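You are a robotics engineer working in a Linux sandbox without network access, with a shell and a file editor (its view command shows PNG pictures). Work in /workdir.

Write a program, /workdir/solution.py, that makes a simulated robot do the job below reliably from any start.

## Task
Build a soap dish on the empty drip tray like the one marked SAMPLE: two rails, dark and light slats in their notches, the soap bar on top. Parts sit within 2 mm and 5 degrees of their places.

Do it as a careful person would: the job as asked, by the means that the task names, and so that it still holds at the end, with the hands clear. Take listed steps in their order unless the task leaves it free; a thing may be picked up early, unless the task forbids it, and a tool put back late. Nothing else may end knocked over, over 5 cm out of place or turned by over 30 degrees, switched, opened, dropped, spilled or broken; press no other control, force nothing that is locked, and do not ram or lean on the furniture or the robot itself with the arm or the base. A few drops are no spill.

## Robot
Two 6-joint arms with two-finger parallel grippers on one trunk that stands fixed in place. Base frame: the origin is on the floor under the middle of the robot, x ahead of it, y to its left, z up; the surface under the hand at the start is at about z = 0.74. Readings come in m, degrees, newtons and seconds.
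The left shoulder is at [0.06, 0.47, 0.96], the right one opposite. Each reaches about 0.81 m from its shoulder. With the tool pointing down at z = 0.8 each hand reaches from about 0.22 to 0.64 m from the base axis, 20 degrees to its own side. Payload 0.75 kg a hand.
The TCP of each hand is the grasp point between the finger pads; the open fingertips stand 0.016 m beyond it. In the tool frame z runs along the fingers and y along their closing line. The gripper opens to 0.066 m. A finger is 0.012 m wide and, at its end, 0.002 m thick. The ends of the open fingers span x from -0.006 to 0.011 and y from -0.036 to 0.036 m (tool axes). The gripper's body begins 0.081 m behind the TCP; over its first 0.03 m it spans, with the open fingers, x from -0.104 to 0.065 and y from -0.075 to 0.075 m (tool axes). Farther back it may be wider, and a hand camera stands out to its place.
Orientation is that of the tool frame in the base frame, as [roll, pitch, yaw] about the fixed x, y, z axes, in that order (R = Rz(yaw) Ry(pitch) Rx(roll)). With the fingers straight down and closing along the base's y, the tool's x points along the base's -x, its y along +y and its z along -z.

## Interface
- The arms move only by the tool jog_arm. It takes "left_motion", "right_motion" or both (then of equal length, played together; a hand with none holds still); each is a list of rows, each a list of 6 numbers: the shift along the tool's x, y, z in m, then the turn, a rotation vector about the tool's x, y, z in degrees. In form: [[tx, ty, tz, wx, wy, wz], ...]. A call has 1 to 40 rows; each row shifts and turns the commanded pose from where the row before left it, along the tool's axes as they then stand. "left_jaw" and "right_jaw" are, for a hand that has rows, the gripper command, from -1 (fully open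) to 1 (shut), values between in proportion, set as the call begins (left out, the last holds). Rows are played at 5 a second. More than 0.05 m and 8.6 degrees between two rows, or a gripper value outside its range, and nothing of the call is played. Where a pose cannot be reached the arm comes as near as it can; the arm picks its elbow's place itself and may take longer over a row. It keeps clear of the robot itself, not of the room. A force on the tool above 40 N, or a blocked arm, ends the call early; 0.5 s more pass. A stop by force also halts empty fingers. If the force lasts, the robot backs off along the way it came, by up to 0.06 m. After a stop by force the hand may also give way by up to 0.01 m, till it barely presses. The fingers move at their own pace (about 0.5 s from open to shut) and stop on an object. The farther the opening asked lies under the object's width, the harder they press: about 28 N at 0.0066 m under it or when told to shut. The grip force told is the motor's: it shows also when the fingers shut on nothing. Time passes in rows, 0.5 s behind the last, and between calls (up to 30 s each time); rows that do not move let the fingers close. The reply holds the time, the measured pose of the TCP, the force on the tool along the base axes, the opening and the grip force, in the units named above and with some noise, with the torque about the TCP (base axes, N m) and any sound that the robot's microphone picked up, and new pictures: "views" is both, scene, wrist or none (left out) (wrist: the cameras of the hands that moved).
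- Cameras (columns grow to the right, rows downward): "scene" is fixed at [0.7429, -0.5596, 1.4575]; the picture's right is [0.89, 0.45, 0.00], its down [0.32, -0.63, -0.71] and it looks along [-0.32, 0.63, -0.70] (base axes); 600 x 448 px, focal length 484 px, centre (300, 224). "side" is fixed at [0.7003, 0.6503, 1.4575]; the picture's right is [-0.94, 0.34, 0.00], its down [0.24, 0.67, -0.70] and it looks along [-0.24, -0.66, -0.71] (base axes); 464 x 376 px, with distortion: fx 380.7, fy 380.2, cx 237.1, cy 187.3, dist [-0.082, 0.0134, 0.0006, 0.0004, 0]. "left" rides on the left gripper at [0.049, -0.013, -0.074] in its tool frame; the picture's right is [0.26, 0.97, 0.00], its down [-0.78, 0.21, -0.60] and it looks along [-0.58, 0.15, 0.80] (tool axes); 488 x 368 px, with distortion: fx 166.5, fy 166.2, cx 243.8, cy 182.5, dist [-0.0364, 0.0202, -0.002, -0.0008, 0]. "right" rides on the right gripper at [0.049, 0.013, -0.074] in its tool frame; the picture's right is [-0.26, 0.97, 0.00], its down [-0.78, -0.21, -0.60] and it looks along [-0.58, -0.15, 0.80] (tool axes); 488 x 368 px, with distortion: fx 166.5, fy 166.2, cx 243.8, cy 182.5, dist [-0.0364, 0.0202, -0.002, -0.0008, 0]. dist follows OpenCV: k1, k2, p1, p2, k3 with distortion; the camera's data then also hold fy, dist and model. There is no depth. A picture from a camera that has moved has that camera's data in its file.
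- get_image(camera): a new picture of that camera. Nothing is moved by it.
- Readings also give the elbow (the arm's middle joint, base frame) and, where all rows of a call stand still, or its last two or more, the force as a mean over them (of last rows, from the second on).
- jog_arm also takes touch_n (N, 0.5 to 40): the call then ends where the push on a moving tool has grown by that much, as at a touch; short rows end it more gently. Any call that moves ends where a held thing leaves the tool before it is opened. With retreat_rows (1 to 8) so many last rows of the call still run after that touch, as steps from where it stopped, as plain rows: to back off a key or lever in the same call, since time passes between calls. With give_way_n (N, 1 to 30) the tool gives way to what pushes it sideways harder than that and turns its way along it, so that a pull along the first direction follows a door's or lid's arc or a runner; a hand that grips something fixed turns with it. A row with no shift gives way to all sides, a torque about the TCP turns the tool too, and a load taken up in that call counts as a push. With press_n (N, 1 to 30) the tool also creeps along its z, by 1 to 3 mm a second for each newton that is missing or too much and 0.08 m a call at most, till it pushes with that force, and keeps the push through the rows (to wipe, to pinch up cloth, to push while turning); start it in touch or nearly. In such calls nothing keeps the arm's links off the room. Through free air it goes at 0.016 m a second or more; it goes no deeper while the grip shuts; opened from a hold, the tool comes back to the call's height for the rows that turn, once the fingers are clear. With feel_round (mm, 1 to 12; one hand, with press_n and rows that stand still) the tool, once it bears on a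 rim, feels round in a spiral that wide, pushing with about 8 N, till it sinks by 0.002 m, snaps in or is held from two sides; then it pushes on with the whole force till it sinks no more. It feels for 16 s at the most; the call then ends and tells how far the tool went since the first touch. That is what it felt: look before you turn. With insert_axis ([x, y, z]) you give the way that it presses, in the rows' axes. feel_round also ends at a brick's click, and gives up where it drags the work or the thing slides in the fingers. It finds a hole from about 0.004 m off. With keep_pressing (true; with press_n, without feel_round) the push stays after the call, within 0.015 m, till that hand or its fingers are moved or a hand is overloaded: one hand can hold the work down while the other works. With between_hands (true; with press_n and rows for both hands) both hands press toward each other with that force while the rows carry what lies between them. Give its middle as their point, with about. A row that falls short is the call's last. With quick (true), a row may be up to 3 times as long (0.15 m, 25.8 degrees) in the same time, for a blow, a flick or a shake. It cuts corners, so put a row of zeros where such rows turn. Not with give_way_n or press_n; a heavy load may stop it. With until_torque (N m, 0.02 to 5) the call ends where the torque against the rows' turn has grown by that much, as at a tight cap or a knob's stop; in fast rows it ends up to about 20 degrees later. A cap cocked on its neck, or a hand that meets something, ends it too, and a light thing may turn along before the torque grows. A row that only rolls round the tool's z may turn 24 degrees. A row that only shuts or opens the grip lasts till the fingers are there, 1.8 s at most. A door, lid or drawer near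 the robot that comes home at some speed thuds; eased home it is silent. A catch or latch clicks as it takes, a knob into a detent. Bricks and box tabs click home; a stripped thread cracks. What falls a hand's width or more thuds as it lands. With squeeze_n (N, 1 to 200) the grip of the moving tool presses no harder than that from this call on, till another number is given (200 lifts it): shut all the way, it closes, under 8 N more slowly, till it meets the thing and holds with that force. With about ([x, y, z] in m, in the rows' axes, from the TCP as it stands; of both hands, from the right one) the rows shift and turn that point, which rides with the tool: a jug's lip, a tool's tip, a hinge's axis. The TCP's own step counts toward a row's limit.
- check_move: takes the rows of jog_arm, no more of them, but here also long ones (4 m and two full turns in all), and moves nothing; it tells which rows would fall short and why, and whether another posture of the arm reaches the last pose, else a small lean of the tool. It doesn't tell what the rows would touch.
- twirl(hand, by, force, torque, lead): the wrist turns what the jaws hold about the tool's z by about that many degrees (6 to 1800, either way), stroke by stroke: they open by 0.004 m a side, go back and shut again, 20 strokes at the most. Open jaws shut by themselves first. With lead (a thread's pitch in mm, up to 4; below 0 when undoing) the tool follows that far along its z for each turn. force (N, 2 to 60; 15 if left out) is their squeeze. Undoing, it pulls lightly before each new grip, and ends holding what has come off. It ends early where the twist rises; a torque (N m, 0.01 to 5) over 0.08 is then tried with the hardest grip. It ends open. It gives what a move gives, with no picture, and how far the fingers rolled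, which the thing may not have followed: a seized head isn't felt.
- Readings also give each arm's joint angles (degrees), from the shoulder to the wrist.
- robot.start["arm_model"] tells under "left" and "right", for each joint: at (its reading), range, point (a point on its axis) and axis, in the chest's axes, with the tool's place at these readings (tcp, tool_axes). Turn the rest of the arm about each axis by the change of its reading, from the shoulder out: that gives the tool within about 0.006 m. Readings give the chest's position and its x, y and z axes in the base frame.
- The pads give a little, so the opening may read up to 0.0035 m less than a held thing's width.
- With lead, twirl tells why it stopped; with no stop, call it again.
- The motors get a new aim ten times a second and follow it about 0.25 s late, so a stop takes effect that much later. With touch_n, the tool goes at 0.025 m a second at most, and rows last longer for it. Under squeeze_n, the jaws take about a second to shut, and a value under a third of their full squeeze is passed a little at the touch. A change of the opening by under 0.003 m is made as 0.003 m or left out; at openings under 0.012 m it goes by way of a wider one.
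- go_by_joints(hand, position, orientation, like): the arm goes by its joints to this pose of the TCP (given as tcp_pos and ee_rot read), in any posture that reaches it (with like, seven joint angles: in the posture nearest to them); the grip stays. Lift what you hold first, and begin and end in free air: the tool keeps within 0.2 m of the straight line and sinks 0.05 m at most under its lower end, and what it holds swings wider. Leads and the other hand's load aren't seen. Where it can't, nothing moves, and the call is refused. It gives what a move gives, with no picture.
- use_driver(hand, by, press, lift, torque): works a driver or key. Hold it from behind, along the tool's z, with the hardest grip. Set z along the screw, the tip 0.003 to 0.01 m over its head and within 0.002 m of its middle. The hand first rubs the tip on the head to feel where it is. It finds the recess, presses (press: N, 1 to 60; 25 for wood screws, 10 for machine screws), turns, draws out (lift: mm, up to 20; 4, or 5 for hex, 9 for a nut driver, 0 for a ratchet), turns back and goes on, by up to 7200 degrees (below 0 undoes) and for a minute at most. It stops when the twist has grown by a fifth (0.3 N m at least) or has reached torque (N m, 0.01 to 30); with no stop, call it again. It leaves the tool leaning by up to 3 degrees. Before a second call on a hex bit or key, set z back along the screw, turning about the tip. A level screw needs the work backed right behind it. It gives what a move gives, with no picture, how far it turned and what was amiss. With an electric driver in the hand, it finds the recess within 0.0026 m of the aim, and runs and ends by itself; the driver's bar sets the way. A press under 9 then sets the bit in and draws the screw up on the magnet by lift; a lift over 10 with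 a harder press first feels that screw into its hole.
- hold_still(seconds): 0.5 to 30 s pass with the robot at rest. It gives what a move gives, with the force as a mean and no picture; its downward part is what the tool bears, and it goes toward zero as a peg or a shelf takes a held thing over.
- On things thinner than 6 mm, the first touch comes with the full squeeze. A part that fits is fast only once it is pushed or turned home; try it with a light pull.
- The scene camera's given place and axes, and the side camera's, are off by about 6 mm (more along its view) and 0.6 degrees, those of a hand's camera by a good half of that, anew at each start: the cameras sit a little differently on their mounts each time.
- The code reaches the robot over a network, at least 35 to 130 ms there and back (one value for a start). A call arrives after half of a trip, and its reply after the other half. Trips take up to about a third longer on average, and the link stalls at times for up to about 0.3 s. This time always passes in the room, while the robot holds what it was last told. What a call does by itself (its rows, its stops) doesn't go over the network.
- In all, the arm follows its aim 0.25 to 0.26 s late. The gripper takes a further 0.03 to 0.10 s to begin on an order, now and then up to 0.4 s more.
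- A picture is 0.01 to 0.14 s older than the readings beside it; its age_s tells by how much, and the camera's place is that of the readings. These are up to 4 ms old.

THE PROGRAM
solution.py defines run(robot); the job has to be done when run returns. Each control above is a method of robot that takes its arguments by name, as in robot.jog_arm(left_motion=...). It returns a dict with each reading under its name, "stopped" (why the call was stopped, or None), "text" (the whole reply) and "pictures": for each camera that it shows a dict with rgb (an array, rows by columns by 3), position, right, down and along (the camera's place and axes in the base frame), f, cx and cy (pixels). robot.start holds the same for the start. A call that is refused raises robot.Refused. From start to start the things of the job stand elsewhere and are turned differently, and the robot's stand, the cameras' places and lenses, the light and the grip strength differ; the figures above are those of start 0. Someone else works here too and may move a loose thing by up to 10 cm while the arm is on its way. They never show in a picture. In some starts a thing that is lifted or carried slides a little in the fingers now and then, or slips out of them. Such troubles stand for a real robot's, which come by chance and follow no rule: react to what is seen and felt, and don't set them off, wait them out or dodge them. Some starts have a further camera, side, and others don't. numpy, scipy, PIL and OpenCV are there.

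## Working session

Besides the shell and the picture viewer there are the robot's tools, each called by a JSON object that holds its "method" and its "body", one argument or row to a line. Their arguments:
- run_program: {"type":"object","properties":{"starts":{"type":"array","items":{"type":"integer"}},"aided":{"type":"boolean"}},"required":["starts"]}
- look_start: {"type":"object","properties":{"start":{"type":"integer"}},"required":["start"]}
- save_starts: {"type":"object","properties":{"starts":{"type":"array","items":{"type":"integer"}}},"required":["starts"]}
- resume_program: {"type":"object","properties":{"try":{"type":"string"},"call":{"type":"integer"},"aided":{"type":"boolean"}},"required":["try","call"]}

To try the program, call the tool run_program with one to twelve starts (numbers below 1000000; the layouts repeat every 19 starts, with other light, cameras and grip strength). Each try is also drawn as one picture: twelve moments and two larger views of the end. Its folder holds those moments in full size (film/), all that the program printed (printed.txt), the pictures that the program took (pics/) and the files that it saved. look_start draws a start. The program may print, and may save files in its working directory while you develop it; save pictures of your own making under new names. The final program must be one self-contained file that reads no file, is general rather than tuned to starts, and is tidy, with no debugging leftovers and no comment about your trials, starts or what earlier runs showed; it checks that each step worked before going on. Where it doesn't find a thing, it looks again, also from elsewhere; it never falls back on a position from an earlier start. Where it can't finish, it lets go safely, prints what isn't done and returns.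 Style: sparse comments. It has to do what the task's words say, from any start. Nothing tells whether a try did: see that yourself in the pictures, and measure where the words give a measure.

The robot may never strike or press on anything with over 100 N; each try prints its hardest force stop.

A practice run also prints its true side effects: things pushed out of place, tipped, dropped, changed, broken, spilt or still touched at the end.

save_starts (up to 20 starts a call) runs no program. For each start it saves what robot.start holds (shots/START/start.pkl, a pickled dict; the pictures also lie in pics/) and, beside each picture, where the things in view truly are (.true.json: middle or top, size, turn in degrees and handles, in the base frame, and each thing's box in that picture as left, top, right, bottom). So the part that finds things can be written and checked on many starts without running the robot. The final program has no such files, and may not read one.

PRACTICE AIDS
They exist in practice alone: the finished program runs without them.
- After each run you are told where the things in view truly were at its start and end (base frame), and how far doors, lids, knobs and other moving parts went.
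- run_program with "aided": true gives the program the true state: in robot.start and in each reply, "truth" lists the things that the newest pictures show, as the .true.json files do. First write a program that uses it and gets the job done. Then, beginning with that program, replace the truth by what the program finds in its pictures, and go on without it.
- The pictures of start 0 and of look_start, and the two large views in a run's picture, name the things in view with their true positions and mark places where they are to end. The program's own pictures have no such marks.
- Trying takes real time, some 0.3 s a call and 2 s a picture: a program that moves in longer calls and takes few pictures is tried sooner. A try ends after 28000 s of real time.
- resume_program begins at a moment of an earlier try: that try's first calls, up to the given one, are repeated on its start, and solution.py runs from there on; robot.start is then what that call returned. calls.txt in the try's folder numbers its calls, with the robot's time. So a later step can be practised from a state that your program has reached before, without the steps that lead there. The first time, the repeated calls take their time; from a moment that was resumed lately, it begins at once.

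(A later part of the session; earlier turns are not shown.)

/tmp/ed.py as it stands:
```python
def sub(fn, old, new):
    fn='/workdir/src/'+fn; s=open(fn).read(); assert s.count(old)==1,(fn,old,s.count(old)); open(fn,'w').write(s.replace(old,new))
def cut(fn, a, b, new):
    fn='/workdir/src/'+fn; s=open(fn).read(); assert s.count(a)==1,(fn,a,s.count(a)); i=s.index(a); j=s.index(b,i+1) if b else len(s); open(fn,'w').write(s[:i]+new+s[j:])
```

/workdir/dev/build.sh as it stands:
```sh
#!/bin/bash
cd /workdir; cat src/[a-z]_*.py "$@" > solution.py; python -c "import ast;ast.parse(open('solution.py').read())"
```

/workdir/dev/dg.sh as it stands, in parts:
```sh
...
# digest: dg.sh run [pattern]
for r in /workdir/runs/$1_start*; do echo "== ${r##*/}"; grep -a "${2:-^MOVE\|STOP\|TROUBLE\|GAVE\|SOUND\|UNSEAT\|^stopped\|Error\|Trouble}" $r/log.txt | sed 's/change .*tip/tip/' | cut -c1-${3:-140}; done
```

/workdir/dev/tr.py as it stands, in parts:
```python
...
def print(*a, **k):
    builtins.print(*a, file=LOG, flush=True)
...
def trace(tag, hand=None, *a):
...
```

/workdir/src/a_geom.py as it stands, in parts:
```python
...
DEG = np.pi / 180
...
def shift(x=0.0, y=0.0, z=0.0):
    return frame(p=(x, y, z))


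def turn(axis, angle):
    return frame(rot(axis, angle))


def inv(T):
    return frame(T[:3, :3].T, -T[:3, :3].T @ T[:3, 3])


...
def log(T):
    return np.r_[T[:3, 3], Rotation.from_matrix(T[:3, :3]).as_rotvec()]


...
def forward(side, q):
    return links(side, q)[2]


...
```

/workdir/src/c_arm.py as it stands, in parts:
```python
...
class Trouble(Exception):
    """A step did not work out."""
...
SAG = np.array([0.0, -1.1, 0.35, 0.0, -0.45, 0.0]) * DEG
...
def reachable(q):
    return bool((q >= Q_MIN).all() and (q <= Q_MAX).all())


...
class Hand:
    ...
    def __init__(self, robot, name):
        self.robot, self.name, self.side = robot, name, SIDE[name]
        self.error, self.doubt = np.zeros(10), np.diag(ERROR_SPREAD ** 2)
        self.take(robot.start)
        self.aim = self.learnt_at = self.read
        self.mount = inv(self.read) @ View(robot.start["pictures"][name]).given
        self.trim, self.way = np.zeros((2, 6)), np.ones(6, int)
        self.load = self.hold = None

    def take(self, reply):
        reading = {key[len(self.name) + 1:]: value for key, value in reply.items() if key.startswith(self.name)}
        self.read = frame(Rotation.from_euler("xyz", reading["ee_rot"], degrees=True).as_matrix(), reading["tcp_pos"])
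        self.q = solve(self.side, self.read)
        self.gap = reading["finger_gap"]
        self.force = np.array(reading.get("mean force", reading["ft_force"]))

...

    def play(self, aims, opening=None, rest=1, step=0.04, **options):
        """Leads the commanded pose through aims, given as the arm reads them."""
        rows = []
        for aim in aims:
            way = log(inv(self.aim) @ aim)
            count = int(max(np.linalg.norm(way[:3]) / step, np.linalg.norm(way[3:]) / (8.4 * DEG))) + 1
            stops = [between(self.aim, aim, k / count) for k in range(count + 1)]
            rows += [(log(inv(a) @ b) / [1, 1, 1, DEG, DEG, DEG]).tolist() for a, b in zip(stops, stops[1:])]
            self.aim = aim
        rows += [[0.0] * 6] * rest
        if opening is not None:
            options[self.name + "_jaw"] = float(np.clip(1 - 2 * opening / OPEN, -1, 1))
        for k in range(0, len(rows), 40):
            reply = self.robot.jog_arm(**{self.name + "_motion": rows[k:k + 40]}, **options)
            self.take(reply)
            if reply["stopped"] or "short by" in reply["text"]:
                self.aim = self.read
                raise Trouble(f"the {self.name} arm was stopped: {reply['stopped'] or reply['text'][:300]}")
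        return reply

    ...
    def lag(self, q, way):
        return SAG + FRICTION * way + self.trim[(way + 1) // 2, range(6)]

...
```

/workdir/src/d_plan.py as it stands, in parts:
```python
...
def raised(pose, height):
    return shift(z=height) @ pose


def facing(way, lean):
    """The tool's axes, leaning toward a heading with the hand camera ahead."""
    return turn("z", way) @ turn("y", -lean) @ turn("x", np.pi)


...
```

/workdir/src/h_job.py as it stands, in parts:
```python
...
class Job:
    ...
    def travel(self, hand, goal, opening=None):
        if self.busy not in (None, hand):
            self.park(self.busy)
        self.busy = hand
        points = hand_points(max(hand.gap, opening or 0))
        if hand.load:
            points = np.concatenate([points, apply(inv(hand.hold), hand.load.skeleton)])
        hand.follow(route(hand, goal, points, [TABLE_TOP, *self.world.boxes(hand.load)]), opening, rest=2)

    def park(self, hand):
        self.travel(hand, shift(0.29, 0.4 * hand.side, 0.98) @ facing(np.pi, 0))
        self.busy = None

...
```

```bash
cd /workdir; for r in runs/02[345]_start*; do awk -v r=${r##*/} '/^MOVE.*soap.*SEAT/{m=$0; sub(/.*\] [lr] c/,"",m); h=$0; sub(/ c[0-9].*/,"",h); h=substr(h,length(h))} /^  step/{s=$0; sub(/ F.*/,"",s)} /^  seat soap/{x=$0; sub(/v[0-9]+/,"",x); sub(/SEAT.*\]/,"",m); print r, h, m, s, substr(x,12)}' $r/log.txt; done | sed 's/  */ /g' | cut -c1-190; echo; cat runs/02[345]_start*/log.txt | grep "^  seat" | awk '{print $2, $4}' | sort | awk '{a[$1]=a[$1]" "$2} END{for(k in a) print k, a[k]}'
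```

```text
023_start2 1 MOVE call 279 t 649 soap [-114.5 162. ] left cost 2.3 along -12 lean 42 pickroll 0 yaw -90 roll 12.1 step [ 0.2 -0.3 -1. ] agree 0.83 [-0. -1.8 0. -0.1 0.1 -0.1] TRUE [-3. 0. 40
023_start2 6 MOVE call 310 t 719 soap [-1.8 0. ] right cost 2.8 along -12 lean 38 pickroll 10 yaw 90 roll -7.6 step [ 0.7 -1.3 0.8] agree 0.73 [ 1.5 3. -0. -0. 0. 0.5] TRUE [-4. 2. 40.] -89.
023_start2 6 MOVE call 310 t 719 soap [-1.8 0. ] right cost 2.8 along -12 lean 38 pickroll 10 yaw 90 roll -7.6 step [ 0.7 -1.3 0.8] agree 0.85 [ 1.5 3. -0. -0. 0. 0.5] TRUE [-4. 2. 40.] -89.
023_start2 6 MOVE call 358 t 802 soap [-3. 1.5] right cost 2.4 along -12 lean 38 pickroll 10 yaw 90 roll -7.6 step [-0.4 -0.2 -0.8] agree 0.79 [-0.4 1.4 -0. 0. 0. 0.2] TRUE [-2. 0. 40.] -90.
023_start2 6 MOVE call 358 t 802 soap [-3. 1.5] right cost 2.4 along -12 lean 38 pickroll 10 yaw 90 roll -7.6 step [-0.4 -0.2 -0.8] agree 0.91 [-0.4 1.4 -0. 0. 0. 0.2] TRUE [-2. 0. 40.] -90.
023_start2 6 MOVE call 385 t 856 soap [-1.4 -0.5] right cost 2.9 along 0 lean 38 pickroll 10 yaw 90 roll -10.6 step [-0.2 0.2 -0.9] agree 0.80 [-0.3 1.2 -0. 0.1 0. -0.3] TRUE [-2. 0. 40.] -9
023_start3 6 MOVE call 248 t 611 soap [-31.6 220.7] left cost 0.8 along 0 lean 38 pickroll 10 yaw -90 roll 7.6 step [1. 3.6 0.1] agree 0.77 [ 0.2 2.9 -0. -0. 0. -0.1] TRUE [ 3. 0. 40.] 90.0 
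023_start3 6 MOVE call 248 t 611 soap [-31.6 220.7] left cost 0.8 along 0 lean 38 pickroll 10 yaw -90 roll 7.6 step [1. 3.6 0.1] agree 0.89 [ 0.2 2.9 -0. -0. 0. -0.1] TRUE [ 3. 0. 40.] 90.0 
023_start3 6 MOVE call 298 t 697 soap [ 2.9 -0.2] left cost 2.6 along 0 lean 38 pickroll -10 yaw -90 roll 7.6 step [ 0.3 -0.2 -3.1] agree 0.79 [ 0. -2.8 0. 0. 0. 0.1] TRUE [-4. 0. 40.] 90.0 
023_start3 6 MOVE call 298 t 697 soap [ 2.9 -0.2] left cost 2.6 along 0 lean 38 pickroll -10 yaw -90 roll 7.6 step [ 0.3 -0.2 -3.1] agree 0.91 [ 0. -2.8 0. 0. 0. 0.1] TRUE [-4. 0. 40.] 90.0 
023_start3 1 MOVE call 326 t 753 soap [-2.8 -0. ] left cost 1.1 along 0 lean 42 pickroll -5 yaw -90 roll 6.1 step [ 0.3 -0.4 -1.9] agree 0.74 [-0.2 -1.8 -0. 0. 0. 0. ] TRUE [-3. 0. 40.] 90.0
023_start3 1 MOVE call 326 t 753 soap [-2.8 -0. ] left cost 1.1 along 0 lean 42 pickroll -5 yaw -90 roll 6.1 step [ 0.3 -0.4 -1.9] agree 0.89 [-0. -2.1 -0. -1.2 -0.7 -0.4] TRUE [-3. 0. 40.] 
023_start3 6 MOVE call 354 t 809 soap [-2.1 0. ] left cost 1.4 along -12 lean 38 pickroll -5 yaw -90 roll 4.6 step [0.1 0.8 0.9] agree 0.75 [-0.1 -0.1 0. -0. 0. -0. ] TRUE [-1. 0. 40.] 90.0 
023_start3 6 MOVE call 354 t 809 soap [-2.1 0. ] left cost 1.4 along -12 lean 38 pickroll -5 yaw -90 roll 4.6 step [0.1 0.8 0.9] agree 0.87 [-0.1 -0.1 0. -0. 0. -0. ] TRUE [-1. 0. 40.] 90.0 
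023_start6 6 MOVE call 284 t 705 soap [-173.6 269. ] left cost 0.0 along 0 lean 38 pickroll 0 yaw -90 roll 7.6 step [ 0.5 0.9 -0.2] agree 0.77 [ 0.2 0.6 -0. -0.1 0. 0. ] TRUE [ 1. 1. 40.] 90
023_start6 6 MOVE call 284 t 705 soap [-173.6 269. ] left cost 0.0 along 0 lean 38 pickroll 0 yaw -90 roll 7.6 step [ 0.5 0.9 -0.2] agree 0.89 [ 0.2 0.6 -0. -0.1 0. 0. ] TRUE [ 1. 1. 40.] 90
023_start7 1 MOVE call 262 t 614 soap [-129.1 126.5] right cost 0.2 along 0 lean 38 pickroll -5 yaw 91 roll -9.1 step [ 0.6 0.2 -0. ] agree 0.78 [ 0.9 0.2 -0. -0. 0. 0.2] TRUE [-1. 1. 40.] 9
023_start7 1 MOVE call 262 t 614 soap [-129.1 126.5] right cost 0.2 along 0 lean 38 pickroll -5 yaw 91 roll -9.1 step [ 0.6 0.2 -0. ] agree 0.90 [ 0.9 0.2 -0. -0. 0. 0.2] TRUE [-1. 1. 40.] 9
024_start0 l 0.0 a0 l38 p0 r6.1 step [ 0.2 -0.3 1.8] agree 0.81 [ 0.2 0.5 -0. -0. 0. -0.6] TRUE [ 0. 1. 40.] -90.0 tilt 0 d [ 0.5 -1.2 -0. ] -0.6
024_start12 r 1.5 a-12 l38 p-5 r-0.1 step [-0.2 -0.1 1.8] agree 0.77 [ 0.1 -0.2 -0. -0. 0. 0.2] TRUE [ 0. 0. 40.] 90.0 tilt 0 d [ 0.2 0.1 -0. ] 0.2
024_start5 l 3.0 a-12 l42 p0 r13.6 step [-0.1 -0.2 2.6] agree 0.86 [-0.1 0.5 -0. -0. -0. -0.4] TRUE [ 1. 0. 40.] -90.0 tilt 0 d [-0.5 0.1 -0. ] -0.4
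024_start8 l 1.9 a-12 l42 p0 r10.6 step [0.6 0.2 1.6] agree 0.78 [ 0. 0.1 0. -0. 0. 0.1] TRUE [ 0. 0. 40.] 90.0 tilt 0 d [ 0.1 -0. 0. ] 0.1
025_start11 l 2.2 a-12 l38 p5 r0.1 step [-0.1 -0.4 0.4] agree 0.83 [ 0.3 0.1 -0. 0. -0. 0.1] TRUE [-1. 0. 40.] -90.0 tilt 0 d [ 1.1 -0.3 -0. ] 0.1
025_start32 r 1.0 a0 l38 p0 r-12.1 step [0.3 0. 2.5] agree 0.79 [ 1.1 -0.9 -0. 0. -0. 0.9] TRUE [ 1. 1. 40.] 91.0 tilt 0 d [-0.1 0.1 -0. ] -0.1
025_start32 r 1.7 a0 l38 p5 r-12.1 step [0.2 0.2 2.4] agree 0.83 [ 0.5 -1.6 -0. 0. -0. 0.4] TRUE [ 1. 1. 40.] 91.0 tilt 0 d [ 0.6 -0.5 -0. ] -0.6
025_start34 r 0.0 a0 l38 p0 r-0.1 step [-0.5 0.1 2.9] agree 0.83 [-2.2 1. -0. 0.1 0. -1.6] TRUE [-1. -2. 40.] -92.0 tilt 0 d [ 0. -0.2 -0. ] 0.4
025_start34 r 0.2 a0 l38 p0 r-0.1 step [0.1 0.5 1.8] agree 0.82 [ 0.2 -0.2 -0. 0. -0. -0.1] TRUE [ 0. 1. 40.] -90.0 tilt 0 d [ 0.2 -0.8 -0. ] -0.1
025_start35 r 0.0 a0 l38 p0 r-1.6 step [-0.1 -0.3 1.7] agree 0.83 [ 0.5 0.4 -0. 0.1 0. 0. ] TRUE [ 0. 0. 40.] -90.0 tilt 0 d [-0.4 0.5 -0. ] 0.0
025_start36 r 1.0 a-12 l38 p0 r-7.6 step [-0.1 0. 2.7] agree 0.63 [ 0.9 0.7 0. -0. 0. 1.1] TRUE [ 0. 0. 43.] -89.0 tilt 5 d [-0.7 0.9 -3. ] 0.1
025_start37 l 0.0 a0 l38 p0 r7.6 step [-0.6 -0. 2.1] agree 0.84 [-0.2 0.1 -0. -0. 0. -0.8] TRUE [ 1. 0. 40.] 89.0 tilt 0 d [-0.9 0.2 -0. ] 0.2
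025_start9 l 1.5 a-12 l42 p0 r10.6 step [-0.3 -0.1 0.7] agree 0.82 [-0.3 0.9 -0. 0. 0. -0.8] TRUE [ 1. 0. 40.] 89.0 tilt 0 d [-0.1 0.3 -0. ] 0.2

light  0.36 0.39 0.40 0.42 0.47 0.54 0.59 0.61 0.63 0.69 0.69 0.70 0.73 0.78 0.79 0.79 0.79 0.79 0.80 0.82 0.82 0.84 0.84 0.85 0.86 0.88 0.89 0.90 0.90 0.90 0.91 0.91 0.91 0.92 0.92 0.93 0.93 0.93 0.93 0.94 0.94 0.94 0.94 0.95 0.95 0.95 0.96 0.96 0.96 0.97 0.97 0.97 0.98 0.98
dark  0.19 0.31 0.36 0.59 0.59 0.61 0.63 0.65 0.70 0.72 0.75 0.76 0.77 0.78 0.80 0.82 0.82 0.82 0.84 0.84 0.84 0.84 0.85 0.85 0.86 0.86 0.87 0.87 0.88 0.88 0.90 0.90 0.90 0.90 0.91 0.91 0.91 0.91 0.91 0.91 0.91 0.91 0.91 0.91 0.91 0.91 0.92 0.92 0.92 0.92 0.92 0.93 0.93 0.93 0.93 0.94 0.94 0.94 0.94 0.95 0.95 0.95 0.96 0.97 0.97 0.98
rail  0.20 0.25 0.27 0.29 0.32 0.32 0.32 0.34 0.38 0.42 0.44 0.45 0.46 0.47 0.49 0.50 0.52 0.52 0.52 0.57 0.58 0.62 0.64 0.65 0.68 0.69 0.73 0.73 0.74 0.74 0.76 0.77 0.88 0.93 0.94 0.94 0.94 0.94 0.94 0.95 0.95 0.95 0.95 0.95 0.95 0.95 0.95 0.95 0.95 0.95 0.96 0.96 0.96 0.96 0.96 0.96 0.96 0.96 0.96 0.96 0.96 0.96 0.97 0.97 0.97 0.97 0.98 0.98 0.98 0.98
soap  0.63 0.73 0.74 0.75 0.77 0.77 0.77 0.78 0.78 0.79 0.79 0.79 0.80 0.81 0.82 0.82 0.83 0.83 0.83 0.83 0.83 0.84 0.85 0.86 0.87 0.89 0.89 0.89 0.90 0.91 0.91
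```

```bash
cd /workdir; for s in 11 37; do echo == $s; awk '/^MOVE.*rail.*SEAT/{f=1} /^MOVE.*(dark|light)/{f=0} f' runs/025_start$s/log.txt | grep "^MOVE\|seat\|step\|UNSEAT\|TROU" | cut -c1-150; done; echo == 34; awk '/^MOVE 350/,0' runs/025_start34/log.txt | grep -v "^  tray" | sed 's/change .*tip/tip/' | cut -c1-170 | sed -n 9,36p
```

```text
== 11
MOVE 55 t162 rail [-225 -209] l c0.2 a-11 l38 p-5 SEAT [27  0] r10.0
  step [ 4.4  5.2 11.4] F [ 2.  -1.4  2.7] 
  step [ 1.4  1.2 11.1] F [-17.7   6.9   2.4] 
  step [ 5.7 -1.5  8. ] F [20.2 -8.6 -6.2] 
  step [-1.   0.6  6.2] F [18.  -9.3 -4.7] 
  step [1.  1.5 5.9] F [-20.6   8.    4.9] 
  step [3.6 2.6 7.1] F [11.3 -3.3 -4.4] 
  step [-1.2  1.1  6.6] F [20.9 -9.4 -5. ] 
  step [1.5 1.1 6.4] F [19.  -7.8 -5.7] 
  step [0.9 3.5 7.2] F [ 5.7 -0.9  5.7] 
  step [1.4 1.7 7.8] F [-16.9   8.3   3. ] 
  step [3.3 1.3 7.5] F [19.  -7.8 -5.5] 
  step [-1.9  0.2  4.6] F [20.3 -9.8 -7.2] 
  step [0.5 2.5 6.9] F [-17.1   7.6   3.8] 
  step [6.7 0.9 7.6] F [18.9 -8.3 -4.3] 
  step [-2.2  0.5  4. ] F [20.2 -9.9 -6.4] 
  step [-0.3  4.8  7.7] F [-18.1   8.5   4.8] 
  seat rail agree 0.20 [ 0.1  1.   0.1 -0.3 -0.  -0.1] v033 TRUE [36. -3. 18.] 91.0 tilt 0 d [-8.   2.9 -7.9] -1.1
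  seat rail agree 0.32 [ 0.1  1.   0.1 -0.3 -0.  -0.1] v034 TRUE [36. -3. 18.] 91.0 tilt 0 d [-8.   2.9 -7.9] -1.1
UNSEATED rail
MOVE 108 t279 rail [28  0] l c4.0 a-11 l38 p-10 SEAT [27  0] r10.0
  step [1.7 3.9 8.6] F [-1.   0.9  3.9] 
  step [-0.7 -0.   5.1] F [-17.2   6.5   3.4] 
  step [0.6 2.8 5.5] F [-0.4  3.4 10.2] 
  step [-1.6  0.3  3.6] F [ 20.7 -10.1  -6.6] 
  step [-0.7  0.9  1.4] F [-16.9   7.3   5. ] 
  step [-0.3  1.2  1.3] F [-14.7   6.8   6.2] 
  seat rail agree 0.97 [ 0.2  0.5  0.3 -0.3 -0.2 -0.1] v046 TRUE [27. -1. 10.] 90.0 tilt 0 d [0.5 0.8 0.3] -0.1
MOVE 147 t354 rail [  33 -174] r c3.2 a-52 l33 p-5 STAGE
MOVE 165 t392 rail [ -98 -178] l c0.0 a-11 l38 p0 SEAT [-27   0] r10.0
  step [-0.2  4.6  6.5] F [-11.3   4.4   3.7] 
  step [-0.6 -0.4  5.2] F [-13.1   5.9   5.3] 
  step [1.  0.4 0.7] F [-12.3   8.2   5.5] 
  step [ 1.   1.  -0.8] F [-13.8   7.    6.8] 
  seat rail agree 0.97 [ 0.4 -0.2  0.  -0.  -0.   0. ] v060 TRUE [-27.   0.  10.] 90.0 tilt 0 d [-0.2 -0.4  0. ] 0.0
== 37
MOVE 34 t124 rail [   7 -197] r c0.8 a-11 l38 p0 SEAT [-27   0] r-11.5
  step [1.  4.8 7.6] F [-17.  -12.4   6. ] 
  step [-0.2  0.2  1.8] F [-15.3 -11.1   5.4] 
  step [0.8 1.5 0.5] F [-5.1 -4.4  6.1] 
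  seat rail agree 0.95 [ 0.3  0.   0.3  0.1  0.  -0. ] v025 TRUE [-27.   0.  10.] -90.0 tilt 0 d [-0.   0.3  0.3] -0.0
MOVE 61 t184 rail [-250 -199] r c7.0 a0 l33 p0 STAGE
MOVE 77 t219 rail [-258 -211] l c4.5 a-11 l38 p0 SEAT [27  0] r19.0
  step [0.3 4.6 7.2] F [-11.6   6.3   3.1] 
  step [0.1 0.7 6.3] F [-17.5   9.6   5.3] 
  step [0.6 2.7 6.8] F [-6.7  5.7  5.1] 
  step [-1.4 -1.4  5.6] F [16.4 -9.1 -6.6] 
  step [-0.5 -0.3  2.4] F [-16.4   8.4   3.9] 
  step [0.8 0.8 2.4] F [-15.    8.2   4.6] 
  seat rail agree 0.44 [-0.1 -0.5 -0.4  0.1 -0.3 -0. ] v039 TRUE [24. -1. 13.] 90.0 tilt 22 d [ 2.5  1.1 -3.4] -0.0
  seat rail agree 0.98 [ 0.7 -1.8  2.9 22.1 -0.7 -0.1] v040 TRUE [24. -1. 13.] 90.0 tilt 22 d [ 1.2  0.3 -0.1] -0.2
UNSEATED rail
MOVE 106 t294 rail [25 -1] l c9.2 a-36 l38 p-15 SEAT [27  0] r14.5
  step [0.5 3.6 6.1] F [-12.8   7.7   4.3] 
  step [0.1 0.4 1.8] F [-16.2   7.2   4. ] 
  step [-0.   0.6  0.9] F [-14.    6.7   5. ] 
  seat rail agree 0.96 [-0.1  0.5  0.1 -0.4 -0.   0.1] v052 TRUE [27.  0. 10.] 91.0 tilt 0 d [0.5 0.5 0.1] 0.1
== 34
MOVE 369 t852 soap [-96 153] r c0.0 a0 l38 p0 SEAT [0 0] r-0.1
  held soap agree 0.96 tip [-1.7  0.7 39.5] lean 38.3 v110 TRUE [-96. 153.   4.] -150.0 tilt 0 d [ 0.4  0.5 -0.4] -0.3
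  held soap agree 0.87 tip [ 1.7  0.6 16.1] lean 38.6 v111 TRUE [-96. 153.   4.] -150.0 tilt 0 d [ 0.5  0.8 -0.1] -0.2
  down miss [0.4 0.9 0.3] F [ 9.1 16.1 -6.1] gap 65.9
  shut miss [0.3 1.1 0.8] F [ 6.1  9.8 -1.7] gap 53.3
  held soap agree 0.93 tip [0.9 0.2 0. ] lean 38.0 v112 TRUE [-97. 150.  28.] -150.0 tilt 1 d [ 0.5  0.5 -0.4] -0.5
  STOP 381 stopped in row 6 (right hand): the held thing left the tool; the commanded pose is now the measured one
TROUBLE the right arm was stopped: stopped in row 6 (right hand): the held thing left the tool; the commanded pose is now the measured one
WORLD t 884 tray [589.3 -58.7] 89.9 sample ('0.38', array([202.9, -27.1])) [-0.57, 0.17, -0.73, 0.2, -0.55] bottles [[-137.0, -319.0], [-50.0, -313.0], [46.0, -343.0]]
    dark* 1.11 [ 0 52] 0 | light* 0.92 [  0 -26] 0 | dark* 1.20 [0 0] 0 | light* 0.96 [ 0 26] 0 | dark* 1.13 [  0 -52] 0 | rail* 0.96 [27  0] 89 | rail* 0.77 [-27   0] 89
MOVE 384 t884 soap [-90 139] r c0.0 a0 l38 p0 SEAT [0 0] r-0.1
  held soap agree 0.98 tip [-4.5 -4.5 23.3] lean 36.8 v114 TRUE [-93. 137.   4.] -153.0 tilt 0 d [0.5 0.9 0.1] -0.8
  held soap agree 0.88 tip [-2.  -1.8 10.8] lean 37.3 v115 TRUE [-93. 137.   4.] -153.0 tilt 0 d [ 0.8  1.2 -0.1] -0.6
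  down miss [ 1.1 -0.2  0.2] F [ 0.6 -2.4 -4.1] gap 65.9
  shut miss [1.1 0.4 1.5] F [ 1.8  2.6 -1.4] gap 53.3
  held soap agree 0.94 tip [ 1.   0.2 -0.4] lean 37.5 v116 TRUE [-97. 130.  20.] -153.0 tilt 1 d [0.4 0.9 0.3] -0.9
  held soap agree 0.69 tip [-0.   0.2 -3.3] lean 37.2 v118 TRUE [ 0. -3. 51.] -90.0 tilt 2 d [-0.2  0.7  8.8] -0.0
  held soap agree 0.60 tip [ 0.  -0.5 -2. ] lean 38.6 v120 TRUE [-2. -1. 40.] -91.0 tilt 0 d [-0.3  0.7  6.9] 0.8
  held soap agree 0.86 tip [1.5 0.  4.6] lean 38.1 v122 TRUE [ 2.  0. 40.] -90.0 tilt 0 d [-0.2 -0.2 -0.5] 0.0
  step [-0.1  2.1 -0.6] F [-12.2  -5.5  11.1] 
  held soap agree 0.90 tip [1.6 0.5 4.5] lean 37.6 v124 TRUE [-1.  0. 40.] -90.0 tilt 0 d [ 0.9 -0.9 -0.3] 0.3
  step [-0.7 -0.3 -0.2] F [-13.6  -6.5   7.6] 
  held soap agree 0.92 tip [1.5 0.5 4.3] lean 37.3 v126 TRUE [-1.  0. 40.] -90.0 tilt 1 d [ 0.7 -0.9  0.1] 0.2
  step [-0.7 -0.4  0.2] F [12.3  5.5 -1.8] 
  held soap agree 0.90 tip [1.5 0.3 4.3] lean 36.8 v128 TRUE [ 0.  0. 43.] -90.0 tilt 1 d [ 0.2 -0.6 -0. ] 0.2
  step [-0.5  0.1  2.9] F [-9.  -4.9 -2.2] 
  loosened 56.5 [-12.    0.4  59.6] F [-9.  -4.5 -1.2]
  seat dark agree 0.63 [ 0.1 -0.2 -0.   0.1  0.5  0.3]  TRUE [  0. -52.  19.] -179.0 tilt 0 d [ 0.1 -0.2 -0. ] -0.7
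```

```bash
cd /workdir; sed -n '379,383p' runs/025_start34/calls.txt | cut -c1-400; grep -rah "short by" runs/*/printed.txt runs/*/log.txt runs/*/calls.txt 2>/dev/null | head -5 | cut -c1-400; grep -a -A8 "stopped: t: 600" runs/025_start34/log.txt | cut -c1-200; grep -rl go_by_joints runs/*/calls.txt | head; ls dev
```

```text
379 876.3 s jog_arm
380 877.0 s jog_arm
381 879.2 s jog_arm
382 880.4 s jog_arm
383 883.1 s jog_arm
TROUBLE the right arm was stopped: t: 600.9
left_tcp_pos: [0.2874, 0.3906, 0.9861]
left_ee_rot: [-178.3, 1.8, 178.4]
left_ft_force: [-0.5, -0.1, -0.4]
left_ft_torque: [0.0, -0.04, 0.0]
left_finger_gap: 0.0392
left_grip_force: 0.0
left_joint angles: [18.4, -22.0, 0.0, 126.5, 1.1, 73.4, 16.4]
left_elbow: [0.006, 0.488, 1.2601]
runs/002_start0/calls.txt
runs/007_start0/calls.txt
an12.py
an3.py
an3b.py
ba.py
build.sh
cal1.pkl
cal1.py
cal1b.pkl
cal1b.py
cal2.py
cal3.pkl
cal3.py
cal4.py
common.py
dg.sh
e1.py
e2.py
e3.py
e4.py
e5.py
e6.py
e7.py
fing.pkl
fing.py
fing2.py
geo.py
geo2.py
geo3.py
k0.py
lib0.py
m0.png
m12.png
m18.png
m6.png
mk.py
mont.py
plan_test.py
plot.py
pt.py
show.py
t1.py
t10.py
t11.py
t12.py
t13.py
t14.py
t15.py
t16.py
t17.py
t18.py
t19.py
t2.py
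t20.py
t21.py
t22.py
t23.py
t24.py
t25.py
t26.py
t27.py
t3.py
t30.py
t31.py
t32.py
t33.py
t34.py
t35.py
t36.py
t4.py
t5.py
t6.py
t7.py
t8.py
t9.py
tr.py
true_cams.pkl
vis0.py
vw.py
x1.py
x2.py
x3.py
x4.py
x5.py
x6.py
x7.py
z.png
z.py
z2.png
```

```bash
cd /workdir; cat > dev/x8.py <<'EOF'


def run(robot):
    job = Job(robot); hand = job.hands[1]
    def euler(T): return Rotation.from_matrix(T[:3, :3]).as_euler('xyz', degrees=True).tolist()
    home = shift(0.42, -0.15, 0.90) @ facing(0.6, 0.5)
    def cycle(tag):
        out = []
        for d in ((0.04, 0.03, 0.04), (-0.04, -0.03, -0.04)):
            hand.play([shift(*d) @ home, home], rest=2)
            out.append(log(inv(home) @ hand.read) * U)
        builtins.print(tag, np.mean(out, 0), (out[0] - out[1]) / 2)
    def joints(T):
        r = robot.go_by_joints(hand='right', position=T[:3, 3].tolist(), orientation=euler(T)); hand.take(r); hand.aim = T
        builtins.print('joints', log(inv(T) @ hand.read) * U, r['t'], r['stopped'], [l for l in r['text'].split('\n') if not l.startswith(('left', 'right', 'chest', 't:'))])
    cycle('base'); cycle('base')
    joints(raised(home, 0.03)); cycle('after joints')
    try: hand.play([shift(0.1, 0.05, 0) @ home], touch_n=0.5)
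    except Trouble as e: builtins.print(str(e)[:200])
    cycle('after stop')
    joints(raised(home, 0.03)); cycle('after joints')
    rows = [[0.0, 0, 0.04, 0, 0, 0]] * 3
    far = shift(0.66, -0.05, 0.90) @ facing(0.6, 0.3)
    try: hand.play([far])
    except Trouble as e: pass
    r = robot.hold_still(seconds=0.5)
    builtins.print('aim-read', log(inv(far) @ hand.read) * U)
    joints(raised(home, 0.03)); cycle('after joints')
    real = robot.jog_arm
    def jog(**k):
        r = real(**k); builtins.print([l for l in r['text'].split('\n') if not l.startswith(('left_', 'right_', 'chest', 't:'))][-3:], r['stopped']); return r
    class R: jog_arm = staticmethod(jog)
    hand.robot = R
    try: hand.play([far])
    except Trouble as e: pass
    hand.robot = robot; hand.aim = far
    cycle('after short, aim kept')
    joints(hand.read); cycle('after joints in place')
EOF
dev/build.sh dev/tr.py dev/x8.py
```

```text
(no output)
```

{"method": "run_program", "body": {
  "starts": [0],
  "aided": true
}}

```text
start 0: the program crashed; ended at 4 s after 1 calls; force stops 0; side effects: none; picture: runs/026_start0/film.png
truly, at the start (base frame, m): notched rail middle [0.331, 0.098, 0.75], turned -72.0 degrees; notched rail middle [0.608, -0.191, 0.75], turned -53.0 degrees; dark slat middle [0.439, -0.175, 0.749], turned -52.0 degrees; light slat middle [0.7, 0.274, 0.749], turned -101.0 degrees; dark slat middle [0.425, 0.038, 0.749], turned -49.0 degrees; light slat middle [0.687, 0.174, 0.749], turned 15.0 degrees; dark slat middle [0.526, 0.232, 0.749], turned -30.0 degrees; spearmint soap bar middle [0.388, 0.244, 0.752], turned 6.0 degrees; rosemary scent bottle middle [0.448, -0.305, 0.788], turned -87.0 degrees; spearmint scent bottle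 middle [0.538, -0.285, 0.788], turned -86.0 degrees; drip tray middle [0.588, 0.03, 0.748], turned -90.0 degrees; eucalyptus scent bottle middle [0.633, -0.315, 0.788], turned -96.0 degrees
truly, at the end (base frame, m): notched rail middle [0.331, 0.098, 0.75], turned -72.0 degrees; notched rail middle [0.608, -0.191, 0.75], turned -53.0 degrees; dark slat middle [0.439, -0.175, 0.749], turned -52.0 degrees; light slat middle [0.7, 0.274, 0.749], turned -101.0 degrees; dark slat middle [0.425, 0.038, 0.749], turned -49.0 degrees; light slat middle [0.687, 0.174, 0.749], turned 15.0 degrees; dark slat middle [0.526, 0.232, 0.749], turned -30.0 degrees; spearmint soap bar middle [0.388, 0.244, 0.752], turned 6.0 degrees; rosemary scent bottle middle [0.448, -0.305, 0.788], turned -87.0 degrees; spearmint scent bottle middle [0.538, -0.285, 0.788], turned -86.0 degrees; drip tray middle [0.588, 0.03, 0.748], turned -90.0 degrees; eucalyptus scent bottle middle [0.633, -0.315, 0.788], turned -96.0 degrees; sample soap dish middle [0.791, -0.044, 0.786], turned -121.0 degrees
Traceback (most recent call last):
  File "solution.py", line 1865, in run
    cycle('base'); cycle('base')
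    ~~~~~^^^^^^^^
  File "solution.py", line 1859, in cycle
    hand.play([shift(*d) @ home, home], rest=2)
    ~~~~~~~~~^^^^^^^^^^^^^^^^^^^^^^^^^^^^^^^^^^
  File "solution.py", line 570, in play
    raise Trouble(f"the {self.name} arm was stopped: {reply['stopped'] or reply['text'][:300]}")
<run_path>.Trouble: the right arm was stopped: t: 4.0
left_tcp_pos: [0.3091, 0.1732, 1.0703]
left_ee_rot: [179.5, -0.4, -180.0]
left_ft_force: [-1.3, 1.1, -2.1]
left_ft_torque: [-0.08, -0.14, 0.03]
left_finger_gap: 0.0661
left_grip_force: 0.0
left_joint angles: [50.0, 5.9, 0.0, 80.7, 0.0, 94.1, 50.0]
left_elbow: [0.1179, 0.4009, 1.2521]
right_tc
```

```bash
cd /workdir; sed -i "s/^    cycle('base'); cycle('base')/    job.travel(hand, home); cycle('base'); cycle('base')/" dev/x8.py; dev/build.sh dev/tr.py dev/x8.py
```

```text
(no output)
```

{"method": "run_program", "body": {
  "starts": [0],
  "aided": true
}}

```text
start 0: the program ran to its end; ended at 48 s after 25 calls; force stops 0; side effects: none; picture: runs/027_start0/film.png
truly, at the start (base frame, m): notched rail middle [0.331, 0.098, 0.75], turned -72.0 degrees; notched rail middle [0.608, -0.191, 0.75], turned -53.0 degrees; dark slat middle [0.439, -0.175, 0.749], turned -52.0 degrees; light slat middle [0.7, 0.274, 0.749], turned -101.0 degrees; dark slat middle [0.425, 0.038, 0.749], turned -49.0 degrees; light slat middle [0.687, 0.174, 0.749], turned 15.0 degrees; dark slat middle [0.526, 0.232, 0.749], turned -30.0 degrees; spearmint soap bar middle [0.388, 0.244, 0.752], turned 6.0 degrees; rosemary scent bottle middle [0.448, -0.305, 0.788], turned -87.0 degrees; spearmint scent bottle middle [0.538, -0.285, 0.788], turned -86.0 degrees; drip tray middle [0.588, 0.03, 0.748], turned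 -90.0 degrees; eucalyptus scent bottle middle [0.633, -0.315, 0.788], turned -96.0 degrees
truly, at the end (base frame, m): notched rail middle [0.331, 0.098, 0.75], turned -72.0 degrees; notched rail middle [0.608, -0.191, 0.75], turned -53.0 degrees; dark slat middle [0.439, -0.175, 0.749], turned -52.0 degrees; light slat middle [0.7, 0.274, 0.749], turned -101.0 degrees; dark slat middle [0.425, 0.038, 0.749], turned -49.0 degrees; light slat middle [0.687, 0.174, 0.749], turned 15.0 degrees; dark slat middle [0.526, 0.232, 0.749], turned -30.0 degrees; spearmint soap bar middle [0.388, 0.244, 0.752], turned 6.0 degrees; rosemary scent bottle middle [0.448, -0.305, 0.788], turned -87.0 degrees; spearmint scent bottle middle [0.538, -0.285, 0.788], turned -86.0 degrees; eucalyptus scent bottle middle [0.633, -0.315, 0.788], turned -96.0 degrees; drip tray middle [0.588, 0.03, 0.748], turned -90.0 degrees; sample soap dish middle [0.791, -0.044, 0.786], turned -121.0 degrees
base [-2.5  0.9  2.7  0.2 -0.3  0. ] [-1.9  1.2  4.7 -0.2 -0.8  0. ]
base [-3.2 -1.1  2.1  0.3 -0.3 -0. ] [-3.7  2.3  5.2 -0.2 -0.8  0. ]
joints [-16.5   0.2  17.8  -0.4  -2.8  -0.2] 15.8 None []
after joints [-8.7 -0.3  9.  -0.2 -1.6 -0.2] [-2.6  1.3  6.8 -0.2 -0.8 -0. ]
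the right arm was stopped: stopped in row 1 (right hand): the force on the tool changed by as much as was asked; the commanded pose now lies on the row's line, as far along as the tool got
after stop [-5.2  0.5  1.1 -0.3 -0.5 -0.3] [-1.5  0.7  6.2 -0.2 -0.7 -0. ]
joints [-13.   -0.2  13.3  -0.2  -2.1  -0.1] 25.0 None []
after joints [-9.6  1.6  9.6 -0.3 -1.6 -0.1] [-1.9  1.9  6.4 -0.2 -0.8 -0. ]
aim-read [-102.8  -23.8  -21.8   -0.7    3.3    0.7]
joints [-9.7  1.6 16.  -0.3 -2.5 -0. ] 33.3 None []
after joints [-8.5  0.3  7.4 -0.2 -1.7 -0.1] [-1.8  0.5  5.9 -0.2 -0.8  0. ]
['right hand out of reach, approached as far as the arm can: row 5 (row 5: joint 6 at its end (1 is at the shoulder); short by 0.025 m and 2.0 degrees)', "right joints allow a turn about the tool's z of: [350.0, 0.0]"] None
after short, aim kept [-105.8  -27.7  -18.9   -1.5    2.3    0.4] [ 3.  -0.5 -0.4 -0.2  0.3  0.2]
joints [ 0.2  0.4  0.  -0.1 -0.   0.1] 44.0 None []
after joints in place [-9.5  2.8  7.7 -0.3 -1.6 -0.1] [-2.1  1.4  5.7 -0.2 -0.8 -0. ]
```

```bash
cd /workdir; cat > /tmp/e2.py <<'EOF'
import sys; sys.path.insert(0,'/tmp')
from ed import *
sub('c_arm.py', '''        self.gap = reading["finger_gap"]
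''', '''        self.gap, self.posture = reading["finger_gap"], reading["joint angles"]
''')
sub('c_arm.py', '''    def play(self, aims''', '''    def anchor(self):
        """Rows are relative, and the commanded pose is not told at the start or after a stop: this sets it outright."""
        aim = forward(self.side, self.q + self.lag(self.q, self.way) / 2 + self.lag(self.q, -self.way) / 2)
        angles = Rotation.from_matrix(aim[:3, :3]).as_euler("xyz", degrees=True)
        with suppress(self.robot.Refused):
            reply = self.robot.go_by_joints(hand=self.name, position=aim[:3, 3].tolist(), orientation=angles.tolist(), like=self.posture)
            self.take(reply)
            self.aim, self.adrift = aim, bool(reply["stopped"])

    def play(self, aims''')
sub('c_arm.py', '''                self.aim = self.read
                raise Trouble(f"the {self.name} arm was stopped: {reply['stopped'] or reply['text'][:300]}")''', '''                self.aim, self.adrift = self.read, True
                trace("short", self, reply["stopped"] or [line for line in reply["text"].split("\\n") if "short by" in line])
                raise Trouble(f"the {self.name} arm was {reply['stopped'] or 'at the end of its reach'}")''')
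sub('c_arm.py', '''        self.load = self.hold = None

''', '''        self.load = self.hold = None
        self.adrift = True

''')
sub('h_job.py', '''        self.busy = hand
        points = hand_points''', '''        self.busy = hand
        if hand.adrift:
            hand.anchor()
        points = hand_points''')
EOF
python /tmp/e2.py
cat > dev/x8.py <<'EOF'


def run(robot):
    job = Job(robot); JOB.append(job); rng = np.random.default_rng(1); D = []
    job.park(job.hands[1])
    for hand in job.hands:
        n = 0
        while n < 45:
            x, y = rng.uniform(0.28, 0.66) if n % 3 else rng.uniform(0.55, 0.64), rng.uniform(-0.15, 0.28) * hand.side
            way = np.arctan2(y - 0.47 * hand.side, x - 0.06) + rng.uniform(-1.2, 1.2)
            pose = shift(x, y, 0.87) @ facing(way, rng.uniform(10, 45) * DEG) @ turn('x', rng.uniform(-20, 20) * DEG)
            q = hand.joints(pose)
            if not (reachable(q - 5 * DEG) and reachable(q + 5 * DEG)) or (n % 3 == 0 and q[2] > 50 * DEG): continue
            n += 1
            try:
                job.travel(hand, pose)
                cmd = q + SAG; s = rng.choice([-1, 1], 6) * np.array([1.5, 3.5, 2, 2, 2, 2]) * DEG
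                for k in (1, -1):
                    hand.play([forward(hand.side, cmd + k * s * f) for f in (0.5, 1, 1, 1, 0.6, 0.3, 0.12, 0)], rest=1)
                    D.append((hand.side, *cmd, *hand.q, *(-k * np.sign(s))))
            except Trouble as e: builtins.print(e)
    np.save('lag.npy', np.array(D))
EOF
dev/build.sh dev/tr.py dev/x8.py
```

```text
(no output)
```

{"method": "run_program", "body": {
  "starts": [0,33,11,9],
  "aided": true
}}

```text
start 0: the program ran to its end; ended at 1057 s after 307 calls; force stops 0; side effects: sb spearmint tipped; sb spearmint was pushed out of place; picture: runs/028_start0/film.png
truly, at the start (base frame, m): notched rail middle [0.331, 0.098, 0.75], turned -72.0 degrees; notched rail middle [0.608, -0.191, 0.75], turned -53.0 degrees; dark slat middle [0.439, -0.175, 0.749], turned -52.0 degrees; light slat middle [0.7, 0.274, 0.749], turned -101.0 degrees; dark slat middle [0.425, 0.038, 0.749], turned -49.0 degrees; light slat middle [0.687, 0.174, 0.749], turned 15.0 degrees; dark slat middle [0.526, 0.232, 0.749], turned -30.0 degrees; spearmint soap bar middle [0.388, 0.244, 0.752], turned 6.0 degrees; rosemary scent bottle middle [0.448, -0.305, 0.788], turned -87.0 degrees; spearmint scent bottle middle [0.538, -0.285, 0.788], turned -86.0 degrees; drip tray middle [0.588, 0.03, 0.748], turned -90.0 degrees; eucalyptus scent bottle middle [0.633, -0.315, 0.788], turned -96.0 degrees
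truly, at the end (base frame, m): notched rail middle [0.331, 0.098, 0.75], turned -72.0 degrees; notched rail middle [0.608, -0.191, 0.75], turned -53.0 degrees; dark slat middle [0.439, -0.175, 0.749], turned -52.0 degrees; light slat middle [0.7, 0.274, 0.749], turned -101.0 degrees; dark slat middle [0.425, 0.038, 0.749], turned -49.0 degrees; light slat middle [0.687, 0.174, 0.749], turned 15.0 degrees; dark slat middle [0.526, 0.232, 0.749], turned -30.0 degrees; spearmint soap bar middle [0.388, 0.244, 0.752], turned 6.0 degrees; rosemary scent bottle middle [0.445, -0.305, 0.788], turned -85.0 degrees; spearmint scent bottle middle [0.495, -0.289, 0.789], turned -85.0 degrees; drip tray middle [0.588, 0.03, 0.748], turned -90.0 degrees; eucalyptus scent bottle middle [0.633, -0.315, 0.788], turned -96.0 degrees

start 33: the program ran to its end; ended at 1057 s after 307 calls; force stops 0; side effects: none; picture: runs/028_start33/film.png
truly, at the start (base frame, m): notched rail middle [0.307, -0.133, 0.75], turned 157.0 degrees; notched rail middle [0.619, -0.195, 0.75], turned -138.0 degrees; dark slat middle [0.464, 0.061, 0.749], turned 97.0 degrees; light slat middle [0.293, 0.056, 0.749], turned -84.0 degrees; dark slat middle [0.399, 0.196, 0.749], turned 96.0 degrees; light slat middle [0.504, 0.104, 0.749], turned 79.0 degrees; dark slat middle [0.474, -0.083, 0.749], turned 120.0 degrees; spearmint soap bar middle [0.628, 0.152, 0.752], turned 11.0 degrees; rosemary scent bottle middle [0.448, -0.355, 0.788], turned -87.0 degrees; spearmint scent bottle middle [0.538, -0.335, 0.788], turned -86.0 degrees; drip tray middle [0.588, -0.02, 0.748], turned -90.0 degrees; eucalyptus scent bottle middle [0.633, -0.365, 0.788], turned -96.0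 degrees
truly, at the end (base frame, m): notched rail middle [0.307, -0.133, 0.75], turned 157.0 degrees; notched rail middle [0.619, -0.195, 0.75], turned -138.0 degrees; dark slat middle [0.464, 0.061, 0.749], turned 97.0 degrees; light slat middle [0.293, 0.056, 0.749], turned -84.0 degrees; dark slat middle [0.399, 0.196, 0.749], turned 96.0 degrees; light slat middle [0.504, 0.104, 0.749], turned 79.0 degrees; dark slat middle [0.474, -0.083, 0.749], turned 120.0 degrees; spearmint soap bar middle [0.628, 0.152, 0.752], turned 11.0 degrees; rosemary scent bottle middle [0.448, -0.355, 0.788], turned -87.0 degrees; spearmint scent bottle middle [0.538, -0.335, 0.788], turned -86.0 degrees; drip tray middle [0.588, -0.02, 0.748], turned -90.0 degrees; eucalyptus scent bottle middle [0.633, -0.365, 0.788], turned -96.0 degrees

start 11: the program ran to its end; ended at 1035 s after 307 calls; force stops 0; side effects: sb rosemary tipped; sb rosemary was pushed out of place; picture: runs/028_start11/film.png
truly, at the start (base frame, m): notched rail middle [0.359, -0.132, 0.75], turned -3.0 degrees; notched rail middle [0.623, -0.094, 0.75], turned 162.0 degrees; dark slat middle [0.351, 0.242, 0.749], turned -163.0 degrees; light slat middle [0.615, 0.262, 0.749], turned -6.0 degrees; dark slat middle [0.342, 0.164, 0.749], turned 92.0 degrees; light slat middle [0.464, -0.003, 0.749], turned -90.0 degrees; dark slat middle [0.516, 0.203, 0.749], turned 18.0 degrees; spearmint soap bar middle [0.725, 0.224, 0.752], turned 0.0 degrees; rosemary scent bottle middle [0.448, -0.255, 0.788], turned -87.0 degrees; drip tray middle [0.588, 0.08, 0.748], turned -90.0 degrees; spearmint scent bottle middle [0.538, -0.235, 0.788], turned -86.0 degrees
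truly, at the end (base frame, m): notched rail middle [0.346, -0.133, 0.75], turned -2.0 degrees; notched rail middle [0.623, -0.094, 0.75], turned 162.0 degrees; dark slat middle [0.351, 0.242, 0.749], turned -163.0 degrees; light slat middle [0.615, 0.262, 0.749], turned -6.0 degrees; dark slat middle [0.342, 0.164, 0.749], turned 92.0 degrees; light slat middle [0.464, -0.003, 0.749], turned -90.0 degrees; dark slat middle [0.516, 0.203, 0.749], turned 18.0 degrees; spearmint soap bar middle [0.725, 0.224, 0.752], turned 0.0 degrees; rosemary scent bottle middle [0.427, -0.132, 0.775], turned 102.0 degrees; spearmint scent bottle middle [0.54, -0.234, 0.788], turned -87.0 degrees; eucalyptus scent bottle middle [0.634, -0.273, 0.788], turned -95.0 degrees; drip tray middle [0.588, 0.08, 0.748], turned -90.0 degrees

start 9: the program ran to its end; ended at 1041 s after 307 calls; force stops 0; side effects: none; picture: runs/028_start9/film.png
truly, at the start (base frame, m): notched rail middle [0.383, -0.133, 0.75], turned 18.0 degrees; notched rail middle [0.514, 0.003, 0.75], turned 93.0 degrees; dark slat middle [0.376, 0.3, 0.749], turned 141.0 degrees; light slat middle [0.512, 0.156, 0.749], turned -122.0 degrees; dark slat middle [0.377, 0.203, 0.749], turned -93.0 degrees; light slat middle [0.497, 0.264, 0.749], turned 37.0 degrees; dark slat middle [0.347, -0.006, 0.749], turned -2.0 degrees; spearmint soap bar middle [0.684, 0.32, 0.752], turned -104.0 degrees; rosemary scent bottle middle [0.498, -0.255, 0.788], turned -87.0 degrees; spearmint scent bottle middle [0.588, -0.235, 0.788], turned -86.0 degrees
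truly, at the end (base frame, m): notched rail middle [0.383, -0.133, 0.75], turned 18.0 degrees; notched rail middle [0.514, 0.003, 0.75], turned 93.0 degrees; dark slat middle [0.376, 0.3, 0.749], turned 141.0 degrees; light slat middle [0.512, 0.156, 0.749], turned -122.0 degrees; dark slat middle [0.377, 0.203, 0.749], turned -93.0 degrees; light slat middle [0.497, 0.264, 0.749], turned 37.0 degrees; dark slat middle [0.388, -0.09, 0.749], turned -2.0 degrees; spearmint soap bar middle [0.684, 0.32, 0.752], turned -104.0 degrees; rosemary scent bottle middle [0.5, -0.256, 0.788], turned -89.0 degrees; spearmint scent bottle middle [0.614, -0.264, 0.788], turned -116.0 degrees; eucalyptus scent bottle middle [0.683, -0.265, 0.788], turned -96.0 degrees; drip tray middle [0.638, 0.08, 0.748], turned -90.0 degrees
```

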